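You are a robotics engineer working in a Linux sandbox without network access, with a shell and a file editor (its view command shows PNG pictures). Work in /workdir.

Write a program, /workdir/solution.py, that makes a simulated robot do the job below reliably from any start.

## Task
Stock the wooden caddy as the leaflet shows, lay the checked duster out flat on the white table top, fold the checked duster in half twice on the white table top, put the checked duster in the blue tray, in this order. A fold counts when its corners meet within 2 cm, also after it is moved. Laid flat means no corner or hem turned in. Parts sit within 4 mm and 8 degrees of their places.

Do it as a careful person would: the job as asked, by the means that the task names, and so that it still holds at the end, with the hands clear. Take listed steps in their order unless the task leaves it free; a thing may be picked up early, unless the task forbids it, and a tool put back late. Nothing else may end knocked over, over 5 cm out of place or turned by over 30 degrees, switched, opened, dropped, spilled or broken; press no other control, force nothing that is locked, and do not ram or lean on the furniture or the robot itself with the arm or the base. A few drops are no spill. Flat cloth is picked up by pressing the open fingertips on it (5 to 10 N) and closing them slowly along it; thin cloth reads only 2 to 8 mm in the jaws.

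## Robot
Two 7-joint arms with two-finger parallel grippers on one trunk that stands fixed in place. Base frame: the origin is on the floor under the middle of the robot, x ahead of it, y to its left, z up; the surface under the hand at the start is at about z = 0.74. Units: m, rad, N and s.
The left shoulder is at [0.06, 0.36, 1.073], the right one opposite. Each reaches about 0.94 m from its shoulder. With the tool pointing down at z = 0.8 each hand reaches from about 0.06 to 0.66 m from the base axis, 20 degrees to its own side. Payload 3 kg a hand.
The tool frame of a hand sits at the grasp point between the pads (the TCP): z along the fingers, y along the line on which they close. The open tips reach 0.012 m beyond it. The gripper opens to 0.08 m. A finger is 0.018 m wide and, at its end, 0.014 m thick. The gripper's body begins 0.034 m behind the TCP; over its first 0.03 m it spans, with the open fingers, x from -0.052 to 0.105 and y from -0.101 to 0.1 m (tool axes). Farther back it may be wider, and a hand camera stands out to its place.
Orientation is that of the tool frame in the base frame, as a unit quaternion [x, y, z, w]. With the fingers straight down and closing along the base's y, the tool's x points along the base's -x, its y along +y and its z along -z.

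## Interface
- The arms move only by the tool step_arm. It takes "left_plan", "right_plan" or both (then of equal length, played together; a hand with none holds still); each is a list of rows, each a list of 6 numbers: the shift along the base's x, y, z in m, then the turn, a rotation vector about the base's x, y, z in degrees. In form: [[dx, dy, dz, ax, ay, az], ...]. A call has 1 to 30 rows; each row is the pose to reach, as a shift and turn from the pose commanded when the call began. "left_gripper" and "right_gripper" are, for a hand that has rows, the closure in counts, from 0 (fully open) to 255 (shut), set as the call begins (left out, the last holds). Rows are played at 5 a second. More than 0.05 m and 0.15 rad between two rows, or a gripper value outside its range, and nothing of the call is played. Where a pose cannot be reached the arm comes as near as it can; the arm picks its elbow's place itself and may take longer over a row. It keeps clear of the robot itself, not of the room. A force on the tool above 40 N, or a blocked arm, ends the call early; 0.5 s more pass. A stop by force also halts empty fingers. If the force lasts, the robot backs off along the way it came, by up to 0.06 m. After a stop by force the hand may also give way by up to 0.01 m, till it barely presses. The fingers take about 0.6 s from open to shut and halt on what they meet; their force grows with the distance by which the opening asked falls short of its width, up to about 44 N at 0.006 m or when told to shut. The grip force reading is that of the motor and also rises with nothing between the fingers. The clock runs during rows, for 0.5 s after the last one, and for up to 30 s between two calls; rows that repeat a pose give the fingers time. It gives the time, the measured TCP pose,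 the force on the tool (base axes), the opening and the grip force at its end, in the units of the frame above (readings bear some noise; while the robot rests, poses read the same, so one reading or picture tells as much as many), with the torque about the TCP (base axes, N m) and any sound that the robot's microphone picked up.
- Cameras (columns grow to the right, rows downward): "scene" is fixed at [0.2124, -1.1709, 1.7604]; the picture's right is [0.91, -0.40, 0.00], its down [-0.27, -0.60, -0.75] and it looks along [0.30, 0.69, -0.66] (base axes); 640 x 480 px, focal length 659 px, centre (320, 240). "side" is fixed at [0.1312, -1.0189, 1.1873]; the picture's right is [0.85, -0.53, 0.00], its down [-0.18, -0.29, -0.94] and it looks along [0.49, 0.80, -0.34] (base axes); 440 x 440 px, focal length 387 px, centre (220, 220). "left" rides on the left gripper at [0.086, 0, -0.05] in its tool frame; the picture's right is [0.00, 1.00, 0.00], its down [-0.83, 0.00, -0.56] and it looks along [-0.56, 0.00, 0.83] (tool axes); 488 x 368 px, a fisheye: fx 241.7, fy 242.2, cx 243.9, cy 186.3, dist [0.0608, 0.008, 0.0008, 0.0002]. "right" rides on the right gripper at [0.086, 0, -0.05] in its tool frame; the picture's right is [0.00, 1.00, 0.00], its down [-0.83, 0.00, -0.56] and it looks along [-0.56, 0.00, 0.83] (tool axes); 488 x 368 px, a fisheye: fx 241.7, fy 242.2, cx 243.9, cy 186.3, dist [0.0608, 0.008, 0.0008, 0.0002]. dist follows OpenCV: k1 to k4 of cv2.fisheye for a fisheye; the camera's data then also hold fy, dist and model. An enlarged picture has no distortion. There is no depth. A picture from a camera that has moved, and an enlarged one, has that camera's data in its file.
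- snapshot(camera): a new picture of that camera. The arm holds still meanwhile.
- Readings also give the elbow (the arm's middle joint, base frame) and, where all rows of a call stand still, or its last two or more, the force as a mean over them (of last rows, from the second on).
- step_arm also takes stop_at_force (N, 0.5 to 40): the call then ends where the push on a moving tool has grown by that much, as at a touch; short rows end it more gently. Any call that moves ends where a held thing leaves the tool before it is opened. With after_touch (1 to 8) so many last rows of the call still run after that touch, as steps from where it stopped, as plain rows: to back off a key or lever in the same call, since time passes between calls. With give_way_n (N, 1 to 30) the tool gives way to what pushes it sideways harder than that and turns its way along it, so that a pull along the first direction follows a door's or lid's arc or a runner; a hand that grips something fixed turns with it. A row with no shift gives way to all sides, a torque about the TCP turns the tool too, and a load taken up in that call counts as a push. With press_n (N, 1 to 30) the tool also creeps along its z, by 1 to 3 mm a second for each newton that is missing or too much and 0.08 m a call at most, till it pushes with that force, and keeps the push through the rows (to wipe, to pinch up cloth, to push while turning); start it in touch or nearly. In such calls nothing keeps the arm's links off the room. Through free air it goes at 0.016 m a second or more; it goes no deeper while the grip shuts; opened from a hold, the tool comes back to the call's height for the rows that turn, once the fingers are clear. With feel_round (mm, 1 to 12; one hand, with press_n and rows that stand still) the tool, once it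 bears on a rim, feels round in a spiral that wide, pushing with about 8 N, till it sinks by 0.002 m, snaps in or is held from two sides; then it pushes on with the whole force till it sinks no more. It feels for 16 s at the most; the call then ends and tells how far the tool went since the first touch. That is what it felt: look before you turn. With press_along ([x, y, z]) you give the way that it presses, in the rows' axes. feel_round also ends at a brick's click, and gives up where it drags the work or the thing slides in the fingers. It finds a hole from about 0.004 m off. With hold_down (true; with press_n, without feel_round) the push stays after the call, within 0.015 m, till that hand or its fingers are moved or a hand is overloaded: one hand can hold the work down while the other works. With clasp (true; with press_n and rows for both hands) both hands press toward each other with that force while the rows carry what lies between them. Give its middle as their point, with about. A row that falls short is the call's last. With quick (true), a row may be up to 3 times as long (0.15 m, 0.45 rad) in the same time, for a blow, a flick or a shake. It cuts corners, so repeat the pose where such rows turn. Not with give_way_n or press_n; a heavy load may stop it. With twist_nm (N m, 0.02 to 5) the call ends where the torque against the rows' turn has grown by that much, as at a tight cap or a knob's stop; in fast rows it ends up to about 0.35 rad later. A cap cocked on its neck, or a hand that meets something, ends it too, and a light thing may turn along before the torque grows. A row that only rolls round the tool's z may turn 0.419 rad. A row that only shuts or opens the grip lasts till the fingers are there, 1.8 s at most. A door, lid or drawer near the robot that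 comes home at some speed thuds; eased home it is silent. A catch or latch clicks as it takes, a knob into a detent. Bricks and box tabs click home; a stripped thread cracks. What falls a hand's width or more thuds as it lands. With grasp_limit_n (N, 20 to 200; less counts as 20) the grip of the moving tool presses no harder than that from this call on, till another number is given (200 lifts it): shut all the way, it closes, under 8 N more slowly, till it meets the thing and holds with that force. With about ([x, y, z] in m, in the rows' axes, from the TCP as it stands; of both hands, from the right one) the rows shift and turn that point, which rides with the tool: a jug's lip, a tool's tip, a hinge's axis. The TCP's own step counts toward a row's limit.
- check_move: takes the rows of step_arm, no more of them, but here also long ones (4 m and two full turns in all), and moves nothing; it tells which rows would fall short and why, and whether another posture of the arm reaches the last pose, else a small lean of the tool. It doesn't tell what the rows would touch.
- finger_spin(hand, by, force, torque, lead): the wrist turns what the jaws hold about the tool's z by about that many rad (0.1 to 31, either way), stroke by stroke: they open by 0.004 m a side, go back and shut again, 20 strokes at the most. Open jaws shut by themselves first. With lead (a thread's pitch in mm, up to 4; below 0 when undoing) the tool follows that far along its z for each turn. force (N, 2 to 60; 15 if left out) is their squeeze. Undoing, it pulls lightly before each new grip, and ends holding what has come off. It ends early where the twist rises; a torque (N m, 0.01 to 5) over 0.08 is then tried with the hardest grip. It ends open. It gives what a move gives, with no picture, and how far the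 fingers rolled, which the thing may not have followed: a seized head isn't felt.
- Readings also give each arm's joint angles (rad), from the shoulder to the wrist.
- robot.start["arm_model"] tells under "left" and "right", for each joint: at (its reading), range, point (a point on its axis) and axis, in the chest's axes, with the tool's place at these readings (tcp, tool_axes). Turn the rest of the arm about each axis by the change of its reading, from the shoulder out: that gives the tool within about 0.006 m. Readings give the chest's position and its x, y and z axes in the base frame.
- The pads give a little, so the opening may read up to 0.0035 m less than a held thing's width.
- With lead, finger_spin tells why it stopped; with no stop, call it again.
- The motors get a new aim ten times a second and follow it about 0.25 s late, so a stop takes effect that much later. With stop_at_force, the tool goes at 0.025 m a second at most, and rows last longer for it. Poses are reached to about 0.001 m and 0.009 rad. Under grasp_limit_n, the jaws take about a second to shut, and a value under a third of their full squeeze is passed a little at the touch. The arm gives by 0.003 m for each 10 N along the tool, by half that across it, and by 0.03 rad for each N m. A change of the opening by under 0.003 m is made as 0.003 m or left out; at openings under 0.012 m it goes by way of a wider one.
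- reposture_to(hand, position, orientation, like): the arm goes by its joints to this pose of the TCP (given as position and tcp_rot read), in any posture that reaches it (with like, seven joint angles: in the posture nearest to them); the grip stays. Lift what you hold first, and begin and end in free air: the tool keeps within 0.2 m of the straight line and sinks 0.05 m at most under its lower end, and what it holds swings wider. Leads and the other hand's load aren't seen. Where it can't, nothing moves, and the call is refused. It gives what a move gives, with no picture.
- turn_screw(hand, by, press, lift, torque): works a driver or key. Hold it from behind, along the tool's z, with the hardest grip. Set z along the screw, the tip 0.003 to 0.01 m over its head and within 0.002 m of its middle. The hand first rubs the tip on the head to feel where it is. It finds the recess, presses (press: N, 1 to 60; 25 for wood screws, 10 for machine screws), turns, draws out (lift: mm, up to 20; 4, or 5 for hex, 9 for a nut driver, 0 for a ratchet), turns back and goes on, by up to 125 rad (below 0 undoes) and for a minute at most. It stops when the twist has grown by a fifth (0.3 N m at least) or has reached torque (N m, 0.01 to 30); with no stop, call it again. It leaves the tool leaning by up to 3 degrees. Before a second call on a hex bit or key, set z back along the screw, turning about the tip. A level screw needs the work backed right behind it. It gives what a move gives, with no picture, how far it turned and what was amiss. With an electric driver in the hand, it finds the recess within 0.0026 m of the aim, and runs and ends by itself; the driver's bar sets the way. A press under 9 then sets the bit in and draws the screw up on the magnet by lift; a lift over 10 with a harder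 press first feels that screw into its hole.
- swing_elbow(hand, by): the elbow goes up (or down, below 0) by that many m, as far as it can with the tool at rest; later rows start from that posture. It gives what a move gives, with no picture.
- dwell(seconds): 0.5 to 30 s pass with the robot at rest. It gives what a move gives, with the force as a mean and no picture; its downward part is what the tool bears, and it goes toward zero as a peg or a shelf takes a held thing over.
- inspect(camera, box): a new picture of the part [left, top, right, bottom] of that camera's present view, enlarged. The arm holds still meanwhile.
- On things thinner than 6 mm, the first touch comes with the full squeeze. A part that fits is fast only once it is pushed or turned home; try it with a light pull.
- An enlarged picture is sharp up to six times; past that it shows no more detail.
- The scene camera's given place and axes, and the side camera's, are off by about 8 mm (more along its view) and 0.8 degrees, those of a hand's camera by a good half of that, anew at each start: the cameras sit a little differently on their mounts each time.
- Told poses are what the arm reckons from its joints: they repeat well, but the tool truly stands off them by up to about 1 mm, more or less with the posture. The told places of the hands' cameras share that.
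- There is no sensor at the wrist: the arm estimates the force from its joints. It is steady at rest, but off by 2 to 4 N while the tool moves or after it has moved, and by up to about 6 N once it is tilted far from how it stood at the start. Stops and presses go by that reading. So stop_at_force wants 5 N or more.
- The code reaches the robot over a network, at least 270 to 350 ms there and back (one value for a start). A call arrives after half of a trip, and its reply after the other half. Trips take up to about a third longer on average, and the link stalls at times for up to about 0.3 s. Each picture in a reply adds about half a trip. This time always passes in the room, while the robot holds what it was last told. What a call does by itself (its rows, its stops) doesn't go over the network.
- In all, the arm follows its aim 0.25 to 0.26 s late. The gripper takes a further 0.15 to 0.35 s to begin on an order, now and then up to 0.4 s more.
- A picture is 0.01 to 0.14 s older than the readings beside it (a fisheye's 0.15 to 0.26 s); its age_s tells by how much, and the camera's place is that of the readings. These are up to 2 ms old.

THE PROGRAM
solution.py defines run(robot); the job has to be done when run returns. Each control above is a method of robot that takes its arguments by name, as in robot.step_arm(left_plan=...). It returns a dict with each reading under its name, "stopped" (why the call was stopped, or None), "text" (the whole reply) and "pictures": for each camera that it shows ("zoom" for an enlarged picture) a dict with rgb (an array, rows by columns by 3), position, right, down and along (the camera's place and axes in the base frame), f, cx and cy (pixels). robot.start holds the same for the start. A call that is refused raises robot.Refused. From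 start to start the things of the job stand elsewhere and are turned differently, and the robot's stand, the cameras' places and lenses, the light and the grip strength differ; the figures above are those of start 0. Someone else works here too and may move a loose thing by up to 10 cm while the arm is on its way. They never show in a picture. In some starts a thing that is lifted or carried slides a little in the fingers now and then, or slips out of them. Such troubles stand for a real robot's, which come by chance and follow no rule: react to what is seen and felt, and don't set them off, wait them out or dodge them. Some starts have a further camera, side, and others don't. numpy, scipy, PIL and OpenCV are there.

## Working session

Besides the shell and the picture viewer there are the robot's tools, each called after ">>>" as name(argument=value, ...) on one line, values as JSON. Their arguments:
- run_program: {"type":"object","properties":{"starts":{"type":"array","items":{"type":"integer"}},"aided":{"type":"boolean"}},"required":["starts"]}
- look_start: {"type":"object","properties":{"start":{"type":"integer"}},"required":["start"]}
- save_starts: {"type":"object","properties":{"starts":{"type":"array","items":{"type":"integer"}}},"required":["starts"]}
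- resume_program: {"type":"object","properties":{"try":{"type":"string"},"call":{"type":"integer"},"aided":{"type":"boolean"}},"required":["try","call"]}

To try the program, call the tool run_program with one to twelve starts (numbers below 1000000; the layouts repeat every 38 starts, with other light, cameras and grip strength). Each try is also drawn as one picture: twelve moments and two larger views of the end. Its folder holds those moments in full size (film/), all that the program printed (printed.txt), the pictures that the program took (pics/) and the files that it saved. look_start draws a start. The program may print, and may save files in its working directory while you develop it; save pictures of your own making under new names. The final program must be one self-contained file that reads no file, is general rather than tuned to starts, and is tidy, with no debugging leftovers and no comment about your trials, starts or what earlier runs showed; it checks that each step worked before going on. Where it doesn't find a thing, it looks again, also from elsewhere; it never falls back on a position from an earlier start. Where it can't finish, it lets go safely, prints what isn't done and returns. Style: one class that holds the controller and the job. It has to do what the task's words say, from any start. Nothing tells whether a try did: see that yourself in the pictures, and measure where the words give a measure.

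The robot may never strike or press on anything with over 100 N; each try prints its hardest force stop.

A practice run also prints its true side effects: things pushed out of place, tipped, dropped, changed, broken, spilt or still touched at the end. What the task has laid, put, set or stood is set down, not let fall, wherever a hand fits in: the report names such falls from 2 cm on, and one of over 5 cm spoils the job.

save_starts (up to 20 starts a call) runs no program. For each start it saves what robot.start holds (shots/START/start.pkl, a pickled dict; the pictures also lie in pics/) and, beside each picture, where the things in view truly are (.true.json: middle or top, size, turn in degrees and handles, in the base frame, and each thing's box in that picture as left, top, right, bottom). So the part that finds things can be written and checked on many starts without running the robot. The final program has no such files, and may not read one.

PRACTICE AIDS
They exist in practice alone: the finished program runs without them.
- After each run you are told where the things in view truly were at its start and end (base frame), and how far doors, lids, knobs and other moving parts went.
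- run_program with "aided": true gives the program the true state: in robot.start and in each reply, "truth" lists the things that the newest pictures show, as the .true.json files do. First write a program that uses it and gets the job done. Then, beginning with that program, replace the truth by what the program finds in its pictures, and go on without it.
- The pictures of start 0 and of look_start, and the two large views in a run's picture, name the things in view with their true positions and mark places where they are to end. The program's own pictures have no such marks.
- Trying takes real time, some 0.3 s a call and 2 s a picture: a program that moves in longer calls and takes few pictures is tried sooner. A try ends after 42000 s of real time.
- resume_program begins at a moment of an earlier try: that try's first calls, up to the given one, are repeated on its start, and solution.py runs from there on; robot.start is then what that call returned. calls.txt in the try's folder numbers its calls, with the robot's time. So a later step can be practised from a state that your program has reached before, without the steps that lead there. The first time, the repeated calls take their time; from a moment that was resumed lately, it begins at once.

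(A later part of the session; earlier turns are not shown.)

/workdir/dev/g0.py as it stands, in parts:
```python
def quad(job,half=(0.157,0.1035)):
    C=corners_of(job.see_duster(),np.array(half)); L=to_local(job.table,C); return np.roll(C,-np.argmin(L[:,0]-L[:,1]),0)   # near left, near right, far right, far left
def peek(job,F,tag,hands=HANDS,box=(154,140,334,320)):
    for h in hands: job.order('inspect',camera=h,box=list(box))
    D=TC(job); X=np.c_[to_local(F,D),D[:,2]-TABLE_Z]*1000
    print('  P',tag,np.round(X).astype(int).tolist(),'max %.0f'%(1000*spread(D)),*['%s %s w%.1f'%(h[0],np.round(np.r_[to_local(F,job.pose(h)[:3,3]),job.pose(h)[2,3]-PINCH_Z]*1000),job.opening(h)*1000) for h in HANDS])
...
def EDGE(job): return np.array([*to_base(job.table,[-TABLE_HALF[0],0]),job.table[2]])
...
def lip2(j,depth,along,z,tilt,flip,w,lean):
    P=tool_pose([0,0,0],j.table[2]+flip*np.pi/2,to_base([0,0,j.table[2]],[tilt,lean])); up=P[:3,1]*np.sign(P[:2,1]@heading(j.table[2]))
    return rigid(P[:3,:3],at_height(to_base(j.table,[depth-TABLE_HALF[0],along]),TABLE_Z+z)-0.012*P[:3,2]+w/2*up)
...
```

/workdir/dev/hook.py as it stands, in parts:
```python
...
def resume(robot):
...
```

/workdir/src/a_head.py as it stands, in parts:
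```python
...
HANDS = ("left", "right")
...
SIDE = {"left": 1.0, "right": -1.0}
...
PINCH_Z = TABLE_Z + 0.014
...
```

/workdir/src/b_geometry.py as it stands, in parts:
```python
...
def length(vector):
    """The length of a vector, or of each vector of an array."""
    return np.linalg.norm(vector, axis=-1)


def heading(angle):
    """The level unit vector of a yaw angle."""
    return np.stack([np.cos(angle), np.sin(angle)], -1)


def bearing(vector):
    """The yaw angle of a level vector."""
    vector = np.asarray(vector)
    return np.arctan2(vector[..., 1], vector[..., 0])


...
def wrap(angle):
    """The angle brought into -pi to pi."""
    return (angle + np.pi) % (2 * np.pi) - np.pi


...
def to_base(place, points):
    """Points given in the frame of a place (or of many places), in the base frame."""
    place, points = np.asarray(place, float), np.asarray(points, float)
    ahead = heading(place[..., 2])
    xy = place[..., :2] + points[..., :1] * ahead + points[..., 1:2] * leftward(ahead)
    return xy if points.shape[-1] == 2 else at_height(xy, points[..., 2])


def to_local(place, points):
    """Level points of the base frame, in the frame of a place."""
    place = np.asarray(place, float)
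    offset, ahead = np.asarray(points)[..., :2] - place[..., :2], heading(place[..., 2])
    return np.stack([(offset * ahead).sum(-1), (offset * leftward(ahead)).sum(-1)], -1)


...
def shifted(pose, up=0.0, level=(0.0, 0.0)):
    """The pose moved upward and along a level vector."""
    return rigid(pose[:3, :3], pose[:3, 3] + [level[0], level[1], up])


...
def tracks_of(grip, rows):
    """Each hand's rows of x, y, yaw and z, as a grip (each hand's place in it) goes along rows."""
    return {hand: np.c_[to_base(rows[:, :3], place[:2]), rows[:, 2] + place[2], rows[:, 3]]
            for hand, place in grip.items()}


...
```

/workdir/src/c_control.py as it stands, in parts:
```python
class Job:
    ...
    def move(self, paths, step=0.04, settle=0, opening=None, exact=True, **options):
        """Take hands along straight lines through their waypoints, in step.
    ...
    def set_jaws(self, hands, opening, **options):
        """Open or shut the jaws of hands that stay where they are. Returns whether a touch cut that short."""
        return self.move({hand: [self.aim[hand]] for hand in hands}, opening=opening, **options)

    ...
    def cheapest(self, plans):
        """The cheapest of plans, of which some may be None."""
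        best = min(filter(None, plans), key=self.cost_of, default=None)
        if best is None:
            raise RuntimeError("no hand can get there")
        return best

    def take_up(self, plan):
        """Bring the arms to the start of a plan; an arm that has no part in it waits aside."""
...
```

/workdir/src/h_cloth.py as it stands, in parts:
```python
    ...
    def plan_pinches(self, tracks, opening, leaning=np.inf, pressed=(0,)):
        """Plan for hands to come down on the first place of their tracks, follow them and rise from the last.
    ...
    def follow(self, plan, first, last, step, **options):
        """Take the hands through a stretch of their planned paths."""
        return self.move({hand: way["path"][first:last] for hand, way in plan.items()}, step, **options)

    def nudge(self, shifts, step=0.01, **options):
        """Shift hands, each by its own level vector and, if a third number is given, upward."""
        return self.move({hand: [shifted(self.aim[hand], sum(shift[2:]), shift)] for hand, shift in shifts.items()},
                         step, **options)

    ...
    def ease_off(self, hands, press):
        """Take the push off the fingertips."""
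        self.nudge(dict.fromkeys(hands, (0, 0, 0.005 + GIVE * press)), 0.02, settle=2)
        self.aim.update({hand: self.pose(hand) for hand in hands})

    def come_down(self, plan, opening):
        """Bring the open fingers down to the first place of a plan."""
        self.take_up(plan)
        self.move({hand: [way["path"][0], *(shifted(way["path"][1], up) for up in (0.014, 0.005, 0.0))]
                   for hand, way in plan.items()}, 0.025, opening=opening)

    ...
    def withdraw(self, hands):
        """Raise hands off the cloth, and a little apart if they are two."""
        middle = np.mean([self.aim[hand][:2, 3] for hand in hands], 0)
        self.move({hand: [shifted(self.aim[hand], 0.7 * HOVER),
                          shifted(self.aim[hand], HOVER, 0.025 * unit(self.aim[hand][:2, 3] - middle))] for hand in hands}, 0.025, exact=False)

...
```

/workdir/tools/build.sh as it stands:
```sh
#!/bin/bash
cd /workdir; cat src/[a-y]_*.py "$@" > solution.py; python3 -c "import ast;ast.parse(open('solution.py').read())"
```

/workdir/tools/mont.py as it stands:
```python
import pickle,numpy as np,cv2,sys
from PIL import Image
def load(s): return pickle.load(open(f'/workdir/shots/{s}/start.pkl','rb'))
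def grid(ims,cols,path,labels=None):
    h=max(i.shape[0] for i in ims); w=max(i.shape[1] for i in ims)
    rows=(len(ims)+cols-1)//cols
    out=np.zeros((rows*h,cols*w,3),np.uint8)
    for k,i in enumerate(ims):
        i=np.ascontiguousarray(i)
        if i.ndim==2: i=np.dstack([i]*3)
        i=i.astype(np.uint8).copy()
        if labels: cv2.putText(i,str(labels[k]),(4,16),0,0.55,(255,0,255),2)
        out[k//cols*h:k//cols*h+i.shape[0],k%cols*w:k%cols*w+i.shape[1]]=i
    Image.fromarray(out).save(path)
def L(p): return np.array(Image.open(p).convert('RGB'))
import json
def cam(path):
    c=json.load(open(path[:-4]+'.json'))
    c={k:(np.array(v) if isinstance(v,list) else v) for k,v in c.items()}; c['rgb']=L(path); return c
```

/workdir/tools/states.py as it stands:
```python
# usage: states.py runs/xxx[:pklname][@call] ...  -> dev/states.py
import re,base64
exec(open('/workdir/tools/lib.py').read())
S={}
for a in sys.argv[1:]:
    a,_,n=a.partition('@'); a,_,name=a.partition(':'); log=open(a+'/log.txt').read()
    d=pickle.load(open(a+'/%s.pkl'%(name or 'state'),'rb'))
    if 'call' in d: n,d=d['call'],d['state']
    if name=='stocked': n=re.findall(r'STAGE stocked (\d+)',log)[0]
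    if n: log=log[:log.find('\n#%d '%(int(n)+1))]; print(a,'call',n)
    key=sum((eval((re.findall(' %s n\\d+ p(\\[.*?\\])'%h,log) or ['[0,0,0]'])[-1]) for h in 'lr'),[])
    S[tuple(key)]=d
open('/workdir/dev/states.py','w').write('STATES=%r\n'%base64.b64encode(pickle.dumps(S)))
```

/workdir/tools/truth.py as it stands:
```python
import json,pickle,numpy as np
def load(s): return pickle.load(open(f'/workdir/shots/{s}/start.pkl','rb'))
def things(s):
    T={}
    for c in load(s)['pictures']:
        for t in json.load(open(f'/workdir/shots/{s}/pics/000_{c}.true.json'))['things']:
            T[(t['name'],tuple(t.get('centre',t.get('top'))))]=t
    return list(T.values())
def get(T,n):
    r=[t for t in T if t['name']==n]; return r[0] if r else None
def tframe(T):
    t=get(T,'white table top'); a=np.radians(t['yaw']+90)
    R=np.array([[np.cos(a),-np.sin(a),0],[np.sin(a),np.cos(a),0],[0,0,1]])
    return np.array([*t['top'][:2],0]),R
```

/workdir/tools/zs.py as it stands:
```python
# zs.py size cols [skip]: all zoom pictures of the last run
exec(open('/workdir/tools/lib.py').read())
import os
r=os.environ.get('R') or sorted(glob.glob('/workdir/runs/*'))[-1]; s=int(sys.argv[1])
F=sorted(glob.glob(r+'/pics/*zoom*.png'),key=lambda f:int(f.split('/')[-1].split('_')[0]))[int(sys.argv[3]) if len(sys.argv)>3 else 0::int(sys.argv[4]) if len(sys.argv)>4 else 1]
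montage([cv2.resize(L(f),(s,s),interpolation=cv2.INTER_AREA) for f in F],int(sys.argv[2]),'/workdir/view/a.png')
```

View /workdir/view/a.png

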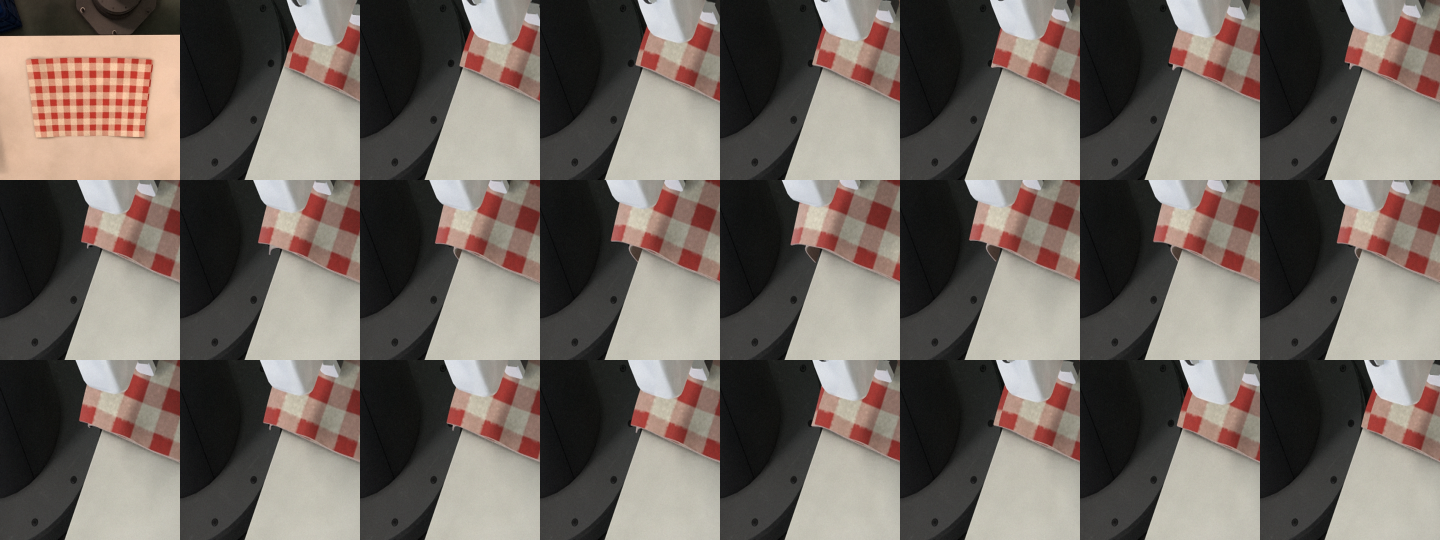

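```bash
cd /workdir && cat > /tmp/t.py <<'E'
import glob,pickle,numpy as np,re
for r in sorted(glob.glob('/workdir/runs/08[02]*')):
    out=[]
    for k,o in re.findall(r'  DUSTER (\d+) .* (\S+)\n',open(r+'/log.txt').read()):
        o=float(o)
        if o>0.96 or 0.49<o<0.53:
            t=pickle.load(open(r+'/dust%02d.pkl'%int(k),'rb'))['truth']; out.append('%s:%s%s'%(k,'F' if o>0.9 else 'h',','.join('%d'%round(1000*(c[2]-0.74)) for c in t['own_corners'])))
    print(r[-12:],*out)
E
python3 /tmp/t.py; python3 - <<'E'
exec(open('/workdir/tools/lib.py').read())
F=sorted(glob.glob('/workdir/runs/085*/pics/*zoom*.png'),key=lambda f:int(f.split('/')[-1].split('_')[0]))
montage([cv2.resize(L(f),(640,640),interpolation=cv2.INTER_AREA) for f in (F[2],F[-1])],2,'/workdir/view/a.png')
E
```

```text
/080_start24
/080_start26 6:F1,1,2,1 7:h1,1,3,2
/080_start27 9:F4,1,8,1 10:h1,4,10,4 17:F1,3,1,1 18:h1,5,5,1
/080_start28 6:F11,1,1,1 7:h1,1,1,3 16:h1,12,7,20 19:F1,12,2,1 20:h2,15,1,1
/080_start29 6:F4,1,4,1 7:h1,1,4,4 16:F1,4,1,1 17:h3,8,6,1
/080_start30
/080_start31 7:F1,1,4,8 8:F1,1,4,9
/080_start32 5:F1,1,3,1 6:h2,2,1,1
/080_start33 3:h1,1,22,5 9:F9,1,3,1 10:h10,5,1,1 24:F1,3,8,3
/080_start34 8:F1,1,3,4 9:h2,4,1,1 18:F6,15,1,1 19:h7,17,9,2 20:h7,17,9,2
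/080_start35 3:h18,1,1,4 6:F1,1,3,1 7:h1,1,5,2 14:F1,1,1,1 15:h2,4,1,1 16:h2,3,2,1
/080_start36 3:h18,1,13,1
082_start102
082_start103 6:F1,2,1,1 7:h2,4,1,1
082_start110 5:F5,1,1,1 6:h6,3,2,2 16:F1,1,11,5 17:h1,6,1,1 18:h1,6,1,1 25:F1,1,5,1 26:h4,1,7,5 36:F12,8,4,2 37:h12,9,1,2
082_start112
082_start116
082_start140
082_start141 3:h1,13,1,4 7:F1,1,5,2 9:F2,1,5,1 10:h4,4,1,2 11:h4,4,1,2 16:F1,1,1,4 17:h2,3,2,1 28:F1,1,1,4 29:h2,7,6,1 38:F8,2,4,3 39:h1,1,6,6 44:h1,1,1,1 50:F1,4,1,24 51:h13,1,1,26
082_start148 6:F1,1,10,9 7:h1,3,1,1 18:F1,1,5,19 20:F1,1,4,18 21:h5,2,5,20
082_start150 8:F1,1,7,9 9:h2,4,1,1 18:h1,8,1,6 21:F1,1,2,1
/082_start78 8:F1,4,1,1 9:F1,4,1,1 10:F1,4,1,1 11:F1,4,1,1 12:F1,4,1,1 13:F1,4,1,1 14:F1,4,1,1 15:F1,4,1,1 16:F1,4,1,1 17:F1,4,1,1 18:F1,4,1,1 19:F1,4,1,1 20:F1,4,1,1 21:F1,4,1,1 22:F1,4,1,1 23:F1,4,1,1 24:F1,4,1,1 25:F1,4,1,1 26:F1,4,1,1 27:F1,4,1,1 28:F1,4,1,1 29:F1,4,1,1 30:F1,4,1,1 31:F1,4,1,1 32:F1,4,1,1 33:F1,4,1,1 34:F1,4,1,1 35:F1,4,1,1 36:F1,4,1,1 37:F1,4,1,1 38:F1,4,1,1 39:F1,4,1,1 40:F1,4,1,1 41:F1,4,1,1 42:F1,4,1,1 43:F1,4,1,1 44:F1,4,1,1 45:F1,4,1,1 46:F1,4,1,1 47:F1,4,1,1 48:F1,4,1,1 49:F1,4,1,1 50:F1,4,1,1 51:F1,4,1,1 52:F1,4,1,1 53:F1,4,1,1 54:F1,4,1,1 55:F1,4,1,1 56:F1,4,1,1 57:F1,4,1,1 58:F1,4,1,1 59:F1,4,1,1 60:F1,4,1,1 61:F1,4,1,1 62:F1,4,1,1 63:F1,4,1,1 64:F1,4,1,1 65:F1,4,1,1 66:F1,4,1,1 67:F1,4,1,1 68:F1,4,1,1 69:F1,4,1,1 70:F1,4,1,1 71:F1,4,1,1 72:F1,4,1,1 73:F1,4,1,1 74:F1,4,1,1 75:F1,4,1,1 76:F1,4,1,1 77:F1,4,1,1 78:F1,4,1,1 79:F1,4,1,1 80:F1,4,1,1 81:F1,4,1,1 82:F1,4,1,1 83:F1,4,1,1 84:F1,4,1,1 85:F1,4,1,1 86:F1,4,1,1 87:F1,4,1,1 88:F1,4,1,1 89:F1,4,1,1 90:F1,4,1,1 91:F1,4,1,1 92:F1,4,1,1 93:F1,4,1,1 94:F1,4,1,1 95:F1,4,1,1 96:F1,4,1,1 97:F1,4,1,1 98:F1,4,1,1 99:F1,4,1,1 100:F1,4,1,1 101:F1,4,1,1 102:F1,4,1,1 103:F1,4,1,1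 104:F1,4,1,1 105:F1,4,1,1 106:F1,4,1,1 107:F1,4,1,1 108:F1,4,1,1 109:F1,4,1,1 110:F1,4,1,1 111:F1,4,1,1 112:F1,4,1,1 113:F1,4,1,1 114:F1,4,1,1 115:F1,4,1,1 116:F1,4,1,1 117:F1,4,1,1 118:F1,4,1,1 119:F1,4,1,1 120:F1,4,1,1 121:F1,4,1,1 122:F1,4,1,1 123:F1,4,1,1 124:F1,4,1,1 125:F1,4,1,1 126:F1,4,1,1 127:F1,4,1,1 128:F1,4,1,1 129:F1,4,1,1 130:F1,4,1,1 131:F1,4,1,1 132:F1,4,1,1 133:F1,4,1,1 134:F1,4,1,1 135:F1,4,1,1 136:F1,4,1,1 137:F1,4,1,1 138:F1,4,1,1 139:F1,4,1,1 140:F1,4,1,1 141:F1,4,1,1 142:F1,4,1,1 143:F1,4,1,1 144:F1,4,1,1 145:F1,4,1,1 146:F1,4,1,1 147:F1,4,1,1 148:F1,4,1,1 149:F1,4,1,1 150:F1,4,1,1 151:F1,4,1,1 152:F1,4,1,1 153:F1,4,1,1 154:F1,4,1,1 155:F1,4,1,1 156:F1,4,1,1 157:F1,4,1,1 158:F1,4,1,1 159:F1,4,1,1 160:F1,4,1,1 161:F1,4,1,1 162:F1,4,1,1 163:F1,4,1,1 164:F1,4,1,1 165:F1,4,1,1 166:F1,4,1,1 167:F1,4,1,1 168:F1,4,1,1 169:F1,4,1,1 170:F1,4,1,1 171:F1,4,1,1 172:F1,4,1,1 173:F1,4,1,1 174:F1,4,1,1 175:F1,4,1,1 176:F1,4,1,1 177:F1,4,1,1 178:F1,4,1,1 179:F1,4,1,1 180:F1,4,1,1 181:F1,4,1,1 182:F1,4,1,1 183:F1,4,1,1 184:F1,4,1,1 185:F1,4,1,1 186:F1,4,1,1 187:F1,4,1,1 188:F1,4,1,1 189:F1,4,1,1 190:F1,4,1,1 191:F1,4,1,1 192:F1,4,1,1 193:F1,4,1,1 194:F1,4,1,1 195:F1,4,1,1 196:F1,4,1,1 197:F1,4,1,1 198:F1,4,1,1 199:F1,4,1,1 200:F1,4,1,1 201:F1,4,1,1 202:F1,4,1,1 203:F1,4,1,1 204:F1,4,1,1 205:F1,4,1,1 206:F1,4,1,1 207:F1,4,1,1 208:F1,4,1,1 209:F1,4,1,1 210:F1,4,1,1 211:F1,4,1,1 212:F1,4,1,1 213:F1,4,1,1 214:F1,4,1,1 215:F1,4,1,1 216:F1,4,1,1 217:F1,4,1,1 218:F1,4,1,1 219:F1,4,1,1 220:F1,4,1,1 221:F1,4,1,1 222:F1,4,1,1 223:F1,4,1,1 224:F1,4,1,1 225:F1,4,1,1 226:F1,4,1,1 227:F1,4,1,1 228:F1,4,1,1 229:F1,4,1,1 230:F1,4,1,1 231:F1,4,1,1 232:F1,4,1,1 233:F1,4,1,1 234:F1,4,1,1 235:F1,4,1,1 236:F1,4,1,1 237:F1,4,1,1 238:F1,4,1,1 239:F1,4,1,1 240:F1,4,1,1 241:F1,4,1,1 242:F1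,4,1,1 243:F1,4,1,1 244:F1,4,1,1 245:F1,4,1,1 246:F1,4,1,1 247:F1,4,1,1 248:F1,4,1,1 249:F1,4,1,1 250:F1,4,1,1 251:F1,4,1,1 252:F1,4,1,1 253:F1,4,1,1 254:F1,4,1,1 255:F1,4,1,1 256:F1,4,1,1 257:F1,4,1,1 258:F1,4,1,1 259:F1,4,1,1 260:F1,4,1,1 261:F1,4,1,1 262:F1,4,1,1 263:F1,4,1,1 264:F1,4,1,1 265:F1,4,1,1 266:F1,4,1,1 267:F1,4,1,1 268:F1,4,1,1 269:F1,4,1,1 270:F1,4,1,1 271:F1,4,1,1 272:F1,4,1,1 273:F1,4,1,1 274:F1,4,1,1 275:F1,4,1,1 276:F1,4,1,1 277:F1,4,1,1 278:F1,4,1,1 279:F1,4,1,1 280:F1,4,1,1 281:F1,4,1,1 282:F1,4,1,1 283:F1,4,1,1 284:F1,4,1,1 285:F1,4,1,1 286:F1,4,1,1 287:F1,4,1,1 288:F1,4,1,1 289:F1,4,1,1 290:F1,4,1,1 291:F1,4,1,1 292:F1,4,1,1 293:F1,4,1,1 294:F1,4,1,1 295:F1,4,1,1 296:F1,4,1,1 297:F1,4,1,1 298:F1,4,1,1 299:F1,4,1,1 300:F1,4,1,1 301:F1,4,1,1 302:F1,4,1,1 303:F1,4,1,1 304:F1,4,1,1 305:F1,4,1,1 306:F1,4,1,1 307:F1,4,1,1 308:F1,4,1,1 309:F1,4,1,1 310:F1,4,1,1 311:F1,4,1,1 312:F1,4,1,1 313:F1,4,1,1 314:F1,4,1,1 315:F1,4,1,1 316:F1,4,1,1 317:F1,4,1,1 318:F1,4,1,1 319:F1,4,1,1 320:F1,4,1,1 321:F1,4,1,1 322:F1,4,1,1 323:F1,4,1,1 324:F1,4,1,1 325:F1,4,1,1 326:F1,4,1,1 327:F1,4,1,1 328:F1,4,1,1 329:F1,4,1,1 330:F1,4,1,1 331:F1,4,1,1 332:F1,4,1,1 333:F1,4,1,1 334:F1,4,1,1 335:F1,4,1,1 336:F1,4,1,1 337:F1,4,1,1 338:F1,4,1,1 339:F1,4,1,1 340:F1,4,1,1 341:F1,4,1,1 342:F1,4,1,1 343:F1,4,1,1 344:F1,4,1,1 345:F1,4,1,1 346:F1,4,1,1 347:F1,4,1,1 348:F1,4,1,1 349:F1,4,1,1 350:F1,4,1,1 351:F1,4,1,1 352:F1,4,1,1 353:F1,4,1,1 354:F1,4,1,1 355:F1,4,1,1 356:F1,4,1,1 357:F1,4,1,1 358:F1,4,1,1 359:F1,4,1,1 360:F1,4,1,1 361:F1,4,1,1 362:F1,4,1,1 363:F1,4,1,1 364:F1,4,1,1 365:F1,4,1,1 366:F1,4,1,1 367:F1,4,1,1 368:F1,4,1,1 369:F1,4,1,1 370:F1,4,1,1 371:F1,4,1,1 372:F1,4,1,1 373:F1,4,1,1 374:F1,4,1,1 375:F1,4,1,1 376:F1,4,1,1 377:F1,4,1,1 378:F1,4,1,1 379:F1,4,1,1 380:F1,4,1,1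 381:F1,4,1,1 382:F1,4,1,1 383:F1,4,1,1 384:F1,4,1,1 385:F1,4,1,1 386:F1,4,1,1 387:F1,4,1,1 388:F1,4,1,1 389:F1,4,1,1 390:F1,4,1,1 391:F1,4,1,1 392:F1,4,1,1 393:F1,4,1,1 394:F1,4,1,1 395:F1,4,1,1 396:F1,4,1,1 397:F1,4,1,1 398:F1,4,1,1 399:F1,4,1,1 400:F1,4,1,1 401:F1,4,1,1 402:F1,4,1,1 403:F1,4,1,1 404:F1,4,1,1 405:F1,4,1,1 406:F1,4,1,1 407:F1,4,1,1 408:F1,4,1,1 409:F1,4,1,1 410:F1,4,1,1 411:F1,4,1,1 412:F1,4,1,1 413:F1,4,1,1 414:F1,4,1,1 415:F1,4,1,1 416:F1,4,1,1 417:F1,4,1,1 418:F1,4,1,1 419:F1,4,1,1 420:F1,4,1,1 421:F1,4,1,1 422:F1,4,1,1 423:F1,4,1,1 424:F1,4,1,1 425:F1,4,1,1 426:F1,4,1,1 427:F1,4,1,1 428:F1,4,1,1 429:F1,4,1,1 430:F1,4,1,1 431:F1,4,1,1 432:F1,4,1,1 433:F1,4,1,1 434:F1,4,1,1 435:F1,4,1,1 436:F1,4,1,1
```

View /workdir/view/a.png

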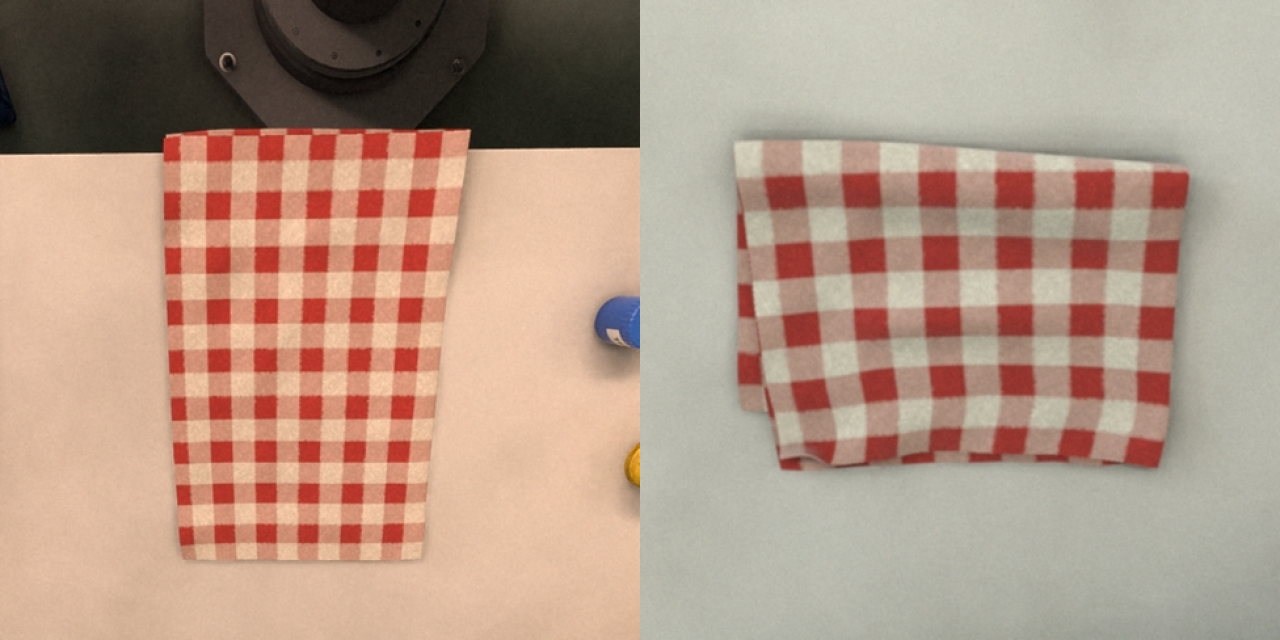

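```bash
cd /workdir && cat > dev/g1.py <<'E'
def take(job,C,steps,tilt=0.25,w=0.08,low=-0.014,ins=(0.024,0.016)):
    E=EDGE(job); X=to_local(E,C); P={}; d,z,_=steps[-1]
    for h,near,i in (('left',X[0],-ins[1]),('right',X[1],ins[0])):
        rows=[(-0.03,0.05,w),(-0.03,low,w),(-0.008,low,w),(-0.002,low+0.005,w),(-0.002,0.002,w),*steps,(d+0.02,z+0.02,0),(0.015,0.008,0),(0.0,0.008,0.03),(-0.04,0.008,0.03),(-0.04,0.07,0.03)]
        P[h]=[(ln,[lip2(job,r[0],near[1]+i,r[1],tilt,f,r[2],-SIDE[h]*ln) for r in rows]) for f in (1,-1) for ln in (0,0.2,0.4)]
    plan=job.cheapest([job.plan(P,w,0.0,swings=(0,-.5,.5,-1,1,-1.4,1.4))]); print({h:int(p['index']) for h,p in plan.items()},X.round(3).tolist())
    job.take_up(plan); job.follow(plan,0,2,0.015,opening=w); job.follow(plan,2,5,0.004); peek(job,E,'hooked',['right'],(144,150,344,350))
    for k,s in enumerate(steps): job.follow(plan,5+k,6+k,0.006,opening=s[2],grasp_limit_n=200)
    n=5+len(steps); job.follow(plan,n,n+1,0.01); peek(job,E,'lifted',HANDS,(144,150,344,350))
    job.follow(plan,n+1,n+2,0.01); job.set_jaws(plan,0.03); job.follow(plan,n+2,None,0.01)
def run(robot):
    job=resume(robot); job.loose=[]; E=EDGE(job); turn=1
    A=[(0.0,0.003,0.064),(0.001,0.003,0.048),(0.002,0.003,0.032),(0.003,0.003,0.016),(0.012,0.005,0)]
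    B=[(0.002+0.004*k,0.003+0.0008*k,0.064-0.016*k) for k in range(5)]
    Cc=[(0.037,0.027,0)]
    try:
        for name,o,steps in (('A',0.009,A),('B',0.009,B),('C',0.009,Cc),('A',0.015,A),('B',0.015,B),('C',0.015,Cc)):
            C=quad(job)
            if not turn: C=np.roll(C,1,0)
            swivel2(job,C,-0.08,o,turn); turn=0; C=quad(job); print(name,o); peek(job,E,'turned',()); take(job,C,steps)
    except Exception: traceback.print_exc(file=sys.stdout)
def swivel2(job,C,along,over,turn,press=8):
    c=C.mean(0); yaw=bearing(C[3]+C[2]-C[1]-C[0]); L=length(C[0]+C[3]-C[1]-C[2])/2
    goal=to_base(EDGE(job),[L/2-over,along]); n=9 if turn else 2; t=np.linspace(0,1,n)[:,None]; end=job.table[2]+np.pi/2
    if not turn: yaw=end+wrap(2*(yaw-end))/2
    rows=np.c_[c+(goal-c)*t+0.055*abs(turn)*np.abs(np.sin(np.pi*t))**0.6*heading(job.table[2]),yaw+(end-yaw)*t,[PINCH_Z+0.008]*n]
    plan=job.plan_pinches(tracks_of({h:np.array([0,SIDE[h]*(L/2-0.05),np.pi/2]) for h in HANDS},rows),0.08,pressed=range(n))
    job.come_down(plan,0.08); push={"press_n": press, "press_along": [0, 0, -1]}; job.nudge(dict.fromkeys(plan,(0,0)),settle=4,**push)
    job.move({h:[shifted(p,job.aim[h][2,3]-p[2,3]) for p in w['path'][2:-1]] for h,w in plan.items()},0.012,**push)
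    job.ease_off(plan,press); job.withdraw(plan)
E
tools/build.sh dev/hook.py dev/states.py dev/g0.py dev/g1.py
```

```text
(no output)
```

>>> resume_program(try="082_start148", call=161, aided=true)

```text
start 148: the program ran to its end; ended at 763 s after 194 calls; force stops 0; side effects: none; picture: runs/087_start148/film.png
truly, at the start (base frame, m): wooden caddy middle [0.583, 0.498, 0.78], turned -84.0 degrees; white sleeving spool middle [0.422, 0.678, 0.762], turned 2.0 degrees; red sleeving spool middle [0.338, 0.408, 0.762], turned 130.0 degrees; yellow sleeving spool middle [0.523, 0.294, 0.762], turned 134.0 degrees; green sleeving spool middle [0.435, 0.422, 0.762], turned 30.0 degrees; blue terminal pot middle [0.426, 0.219, 0.764], turned 130.0 degrees; red terminal pot middle [0.356, 0.329, 0.764], turned -94.0 degrees; yellow terminal pot middle [0.346, 0.612, 0.764], turned -7.0 degrees; amber tape roll middle [0.302, 0.492, 0.749], turned 161.0 degrees; amber tape roll middle [0.388, 0.544, 0.749], turned -90.0 degrees; amber tape roll middle [0.619, 0.704, 0.749], turned -160.0 degrees; checked duster middle [0.631, 0.011, 0.766], its own corners [[0.51, 0.058, 0.741], [0.594, 0.01, 0.741], [0.739, -0.057, 0.741], [0.566, -0.049, 0.743]], 21% lying open; white table top top [0.691, 0.121, 0.74], turned -77.0 degrees; tray top [0.722, -0.334, 0.744], turned -72.0 degrees
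truly, at the end (base frame, m): wooden caddy middle [0.583, 0.498, 0.78], turned -84.0 degrees; white sleeving spool middle [0.422, 0.678, 0.762], turned 2.0 degrees; red sleeving spool middle [0.338, 0.408, 0.762], turned 130.0 degrees; yellow sleeving spool middle [0.523, 0.294, 0.762], turned 134.0 degrees; green sleeving spool middle [0.435, 0.422, 0.762], turned 30.0 degrees; blue terminal pot middle [0.426, 0.219, 0.764], turned 130.0 degrees; red terminal pot middle [0.356, 0.329, 0.764], turned -94.0 degrees; yellow terminal pot middle [0.346, 0.612, 0.764], turned -7.0 degrees; amber tape roll middle [0.302, 0.492, 0.749], turned 161.0 degrees; amber tape roll middle [0.388, 0.544, 0.749], turned -90.0 degrees; amber tape roll middle [0.619, 0.704, 0.749], turned -160.0 degrees; checked duster middle [0.495, -0.008, 0.741], its own corners [[0.67, -0.072, 0.742], [0.371, -0.133, 0.723], [0.383, -0.131, 0.718], [0.667, -0.069, 0.741]], 50% lying open; white table top top [0.691, 0.121, 0.74], turned -77.0 degrees; tray top [0.659, -0.437, 0.744], turned -78.0 degrees
```

```bash
cd /workdir && r=$(ls -d runs/* | tail -1); grep -v '^#\|DUSTER\|MOVED' $r/log.txt | cut -c1-200; python3 tools/zs.py 150 10 0
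```

```text
A 0.009
  P turned [[312, -182, 1], [-2, -182, 3], [-7, -181, -1], [307, -181, 1]] max 319 l [ 91. 491. 286.] w80.0 r [ 158. -119.  388.] w79.6
{'left': 4, 'right': 0} [[-0.007, 0.026], [-0.008, -0.184], [0.314, -0.185], [0.314, 0.026]]
  P hooked [[312, -182, 1], [0, -181, 13], [-3, -180, 9], [307, -181, 1]] max 316 l [34. 13.  9.] w80.0 r [  34. -160.    9.] w79.6
  P lifted [[312, -182, 1], [29, -179, 39], [30, -180, 29], [307, -181, 1]] max 286 l [29. 13. 22.] w2.2 r [  29. -159.   22.] w2.6
B 0.009
  P turned [[307, -183, 1], [-8, -181, 4], [-8, -181, 2], [301, -182, 1]] max 315 l [ 91. 491. 286.] w79.8 r [155. -82. 389.] w79.5
{'left': 4, 'right': 0} [[-0.008, 0.024], [-0.01, -0.184], [0.308, -0.187], [0.309, 0.025]]
  P hooked [[307, -183, 1], [-2, -180, 18], [-5, -181, 13], [301, -182, 1]] max 312 l [34. 11.  9.] w79.8 r [  34. -159.    9.] w79.5
  P lifted [[307, -183, 1], [33, -177, 48], [34, -179, 39], [301, -182, 1]] max 278 l [35. 10. 24.] w2.6 r [  35. -160.   23.] w2.7
C 0.009
  P turned [[307, -181, 1], [-8, -182, 3], [-8, -182, 0], [303, -179, 1]] max 315 l [ 91. 491. 286.] w80.0 r [149. -82. 388.] w79.9
{'left': 4, 'right': 0} [[-0.009, 0.024], [-0.011, -0.185], [0.309, -0.185], [0.307, 0.027]]
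  P hooked [[307, -181, 1], [-5, -182, 16], [-4, -182, 14], [303, -179, 1]] max 313 l [34. 11.  9.] w80.0 r [  34. -161.    9.] w79.9
  P lifted [[307, -181, 1], [54, -177, 59], [54, -178, 58], [303, -179, 1]] max 260 l [54. 10. 45.] w2.5 r [  54. -160.   45.] w2.5
A 0.015
  P turned [[301, -180, 1], [-12, -181, 3], [-13, -182, -9], [295, -178, 1]] max 314 l [ 91. 491. 286.] w79.7 r [152. -83. 389.] w79.5
{'left': 4, 'right': 0} [[-0.015, 0.02], [-0.015, -0.187], [0.302, -0.183], [0.296, 0.029]]
  P hooked [[301, -180, 1], [-3, -176, 28], [-3, -178, 3], [295, -178, 1]] max 304 l [33.  8.  9.] w79.7 r [  34. -163.   10.] w79.5
  P lifted [[295, -183, 2], [23, -170, 54], [30, -175, 27], [292, -180, 1]] max 277 l [29.  7. 22.] w2.6 r [  30. -163.   23.] w4.2
B 0.015
  P turned [[298, -182, 2], [-15, -180, 2], [-2, -180, -14], [295, -179, 1]] max 313 l [ 91. 492. 286.] w79.6 r [137. -80. 389.] w80.0
{'left': 4, 'right': 0} [[-0.017, 0.023], [-0.016, -0.184], [0.3, -0.184], [0.299, 0.027]]
  P hooked [[298, -182, 2], [-10, -175, 21], [0, -178, 1], [295, -179, 1]] max 309 l [34. 10.  9.] w79.6 r [  34. -161.   10.] w80.0
  P lifted [[294, -185, 2], [24, -171, 58], [36, -177, 30], [292, -181, 1]] max 276 l [35.  9. 23.] w2.6 r [  35. -160.   24.] w3.2
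C 0.015
  P turned [[297, -183, 2], [-17, -181, -6], [-3, -181, -15], [295, -180, 1]] max 314 l [ 91. 491. 286.] w79.8 r [136. -83. 388.] w80.0
{'left': 4, 'right': 0} [[-0.016, 0.023], [-0.02, -0.185], [0.298, -0.186], [0.299, 0.026]]
  P hooked [[297, -183, 2], [-4, -177, 26], [-1, -181, -5], [295, -180, 1]] max 302 l [34. 11.  9.] w79.8 r [  34. -161.    9.] w80.0
  P lifted [[297, -183, 2], [54, -172, 60], [-12, -170, -12], [295, -180, 1]] max 310 l [54.  9. 45.] w2.0 r [  54. -160.   45.] w1.8
```

View /workdir/view/a.png

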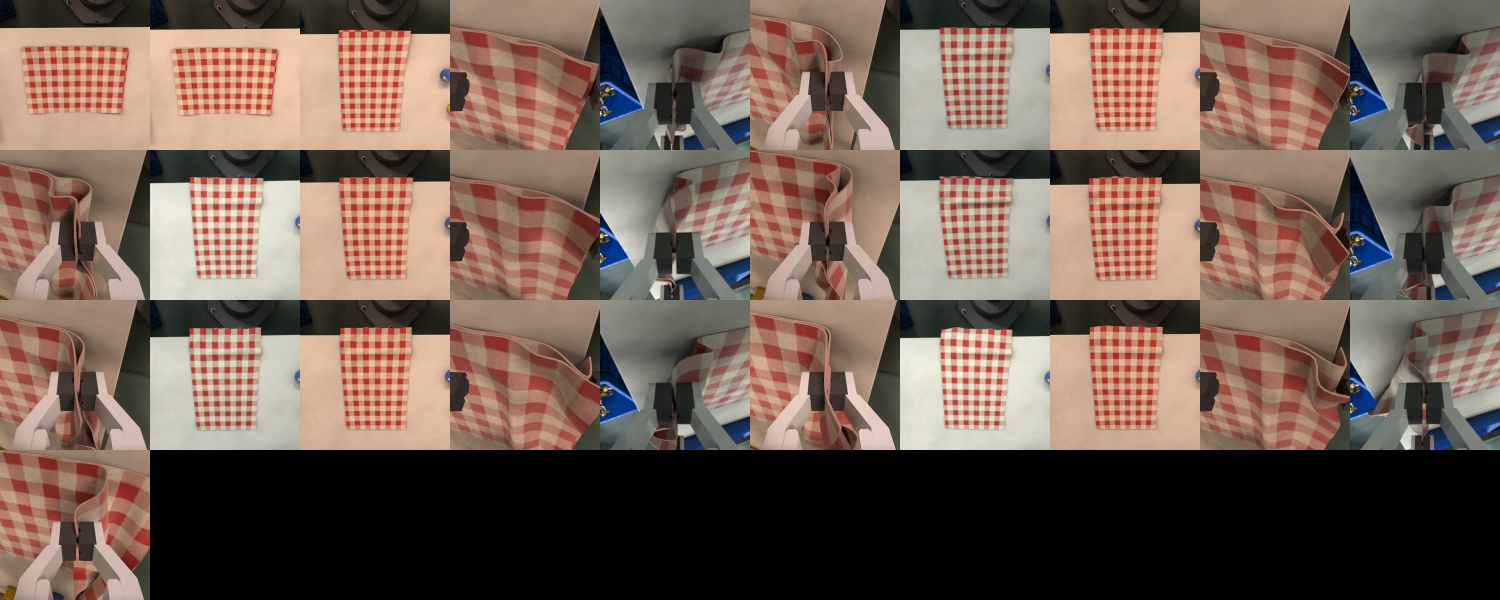

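```bash
cd /workdir && cp -r src src_087 && grep -n "def on_table" -A6 src/*.py && grep -n "def look_at" -A32 src/d_see.py && grep -n "def find_table" -A28 src/d_see.py && grep -n "def get_bearings" -A22 src/*.py | cut -c1-190; cat > /tmp/t.py <<'E'
exec(open('/workdir/tools/lib.py').read())
out=[]
for r in sorted(glob.glob('/workdir/runs/08[012]*')):
    f=sorted(glob.glob(r+'/dust01.pkl'))
    if not f: continue
    tb=pickle.load(open(f[0],'rb'))['state']['table']; s=int(r.split('start')[1])
    try: t=TR.get(TR.things(s),'white table top')
    except Exception: continue
    out.append('%d:%.1f,%.1f'%(s,1000*to_local(tb,t['top'])[0],np.degrees(wrap(tb[2]-np.radians(t['yaw']+90)))))
print(*out); print(t)
E
python3 /tmp/t.py
```

```text
src/d_see.py:199:    def on_table(self, depths, widths, yaws):
src/d_see.py-200-        """A raster of places given in the table's frame, in the base frame."""
src/d_see.py-201-        return to_base(self.table, grid(depths, widths, yaws)) + [0, 0, self.table[2]]
src/d_see.py-202-
src/d_see.py-203-    def busiest_spot(self, hand, views):
src/d_see.py-204-        """The spot in easy reach of a hand about which the views show the most coloured detail."""
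src/d_see.py-205-        raster = level_grid(self.table, 0.75, 0.005, TABLE_Z + 0.02)
59:    def look_at(self, target, height, hands=HANDS, margin=0.025, **how):
60-        """A view of a point of the table from the hand camera that gets there best, or None."""
61-        plans = [self.plan({hand: self.viewpoints(hand, target, height, **how)}, margin=margin) for hand in hands]
62-        costs = [plan[hand]["cost"] + length(target[:2] - self.arms[hand]["points"][0, :2]) if plan else np.inf
63-                 for hand, plan in zip(hands, plans)]
64-        for k in np.argsort(costs)[:np.isfinite(costs).sum()]:
65-            with suppress(RuntimeError):
66-                self.take_up(plans[k])
67-                return self.look(hands[k])
68-        return None
69-
70-    @staticmethod
71-    def track_features(views, centre):
72-        """The pixels (views x features, NaN if lost) of small features of the things about a centre."""
73-        step, level = 0.001, TABLE_Z + 0.025
74-        raster = level_grid(centre, 0.26, step, level)
75-        pictures, valid = [], []
76-        for view in views:
77-            grey = np.log(sample(view, raster)[..., 1] + 15)
78-            seen = np.isfinite(grey)
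79-            grey = np.where(seen, grey, np.nanmean(grey))
80-            detail = cv2.GaussianBlur(grey, (0, 0), 1.0) - cv2.GaussianBlur(grey, (0, 0), 8.0)
81-            pictures.append(np.clip(128 + 110 * detail, 0, 255).astype(np.uint8))
82-            valid.append(ndimage.minimum_filter(seen, 25, mode="constant").astype(np.uint8))
83-        first = cv2.goodFeaturesToTrack(pictures[0], 250, 0.02, 8, mask=valid[0], blockSize=9)
84-        if first is None:
85-            raise RuntimeError("the camera shows nothing to take its bearings by")
86-        tracks = [first[:, 0]]
87-        for picture, seen in zip(pictures[1:], valid[1:]):
88-            there, found, _ = cv2.calcOpticalFlowPyrLK(pictures[0], picture, first, None, winSize=(15, 15), maxLevel=3)
89-            back, _, _ = cv2.calcOpticalFlowPyrLK(picture, pictures[0], there, None, winSize=(15, 15), maxLevel=3)
90-            good = (found[:, 0] > 0) & (length(back - first)[:, 0] < 0.3)
91-            good &= ndimage.map_coordinates(seen, there[:, 0, ::-1].T, order=0) > 0
158:    def find_table(self, views, finest):
159-        """Find the table as the largest light area. Tells whether its edges bear that out."""
160-        step = 0.01
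161-        raster = level_grid((0.7, 0.0), 1.5, step, TABLE_Z)
162-        light = [np.clip(4 * (lightness(sample(view, raster)) - 4.4), -2, 1) for view in views]
163-        votes = np.nan_to_num(np.fmin.reduce(light), nan=0.1).astype(np.float32)
164-        middle, size = (len(raster) - 1) / 2, tuple(np.round(2 * TABLE_HALF / step).astype(int).tolist())
165-        guesses = []
166-        for yaw in np.arange(-0.9, 0.9, 0.03):
167-            turned = cv2.warpAffine(votes, cv2.getRotationMatrix2D((middle, middle), np.degrees(yaw), 1), votes.shape)
168-            _, score, _, spot = cv2.minMaxLoc(cv2.blur(turned, size), np.uint8(length(raster - raster.mean((0, 1))) < 0.7))
169-            guesses.append((score, *to_base((0.7, 0.0, yaw), step * (np.array(spot) - middle)), yaw))
170-        places = max(guesses)[1:] + grid(*[np.linspace(-0.06, 0.06, 7)] * 3)
171-        top = at_height(rectangle(TABLE_HALF), TABLE_Z)
172-        self.table, contrast = self.fit_outline(views, lightness, top, places, 0.03, finest)
173-        self.contrast = contrast
174-        return max(contrast[0], contrast[2]) > 0.15 and contrast[1] + contrast[3] > 0.5
175-
176-    @staticmethod
177-    def leaflet_card():
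178-        """The corners of the leaflet's leaning card, in the frame of its foot."""
179-        return at_height(rectangle((LEAFLET_SETBACK / 2, LEAFLET_HALF_WIDTH)) + [LEAFLET_SETBACK / 2, 0],
180-                         TABLE_Z + LEAFLET_HEIGHT * np.array([1, 0, 0, 1]))
181-
182-    def find_leaflet(self, views):
183-        """Find the leaflet; if it is not made out, all the back of the table is avoided."""
184-        places = self.on_table(np.arange(0.04, 0.18, 0.015), np.arange(-0.5, 0.5, 0.015), np.arange(-0.3, 0.31, 0.075))
185-        place, contrast = self.fit_outline(views, lightness, self.leaflet_card(), places, 0.012)
186-        self.contrast = contrast
src/d_see.py:235:    def get_bearings(self):
src/d_see.py-236-        """Find the furniture, calibrate the hand cameras and find the things of the job."""
src/d_see.py-237-        views = [self.view_of(picture, camera) for camera, picture in self.robot.start["pictures"].items()]
src/d_see.py-238-        if not self.find_table(views, 0.02):
src/d_see.py-239-            raise RuntimeError("the table was not found")
src/d_see.py-240-        for hand in HANDS:
src/d_see.py-241-            self.park(hand)
src/d_see.py-242-        for hand in HANDS:
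src/d_see.py-243-            self.calibrate(hand, self.busiest_spot(hand, [view for view in views if view["camera"] in HANDS]))
src/d_see.py-244-        overview = self.saved["survey"] = self.survey()
src/d_see.py-245-        self.find_table(overview, 0.004)
src/d_see.py-246-        self.find_leaflet(overview + [self.look("scene")])
src/d_see.py-247-        self.take_stock(overview)
src/d_see.py-248-
24:1.0,0.5 26:0.1,-0.2 27:-0.8,-0.2 28:0.0,-0.4 29:-1.7,0.1 30:1.7,-0.4 31:-0.9,0.1 32:-2.4,-0.2 33:-0.5,-0.0 34:0.3,-0.3 35:-3.8,0.4 36:0.7,-0.1 37:-2.7,-0.3
{'name': 'white table top', 'top': [0.781, -0.125, 0.74], 'size': [1.345, 0.68], 'yaw': -90.0}
```

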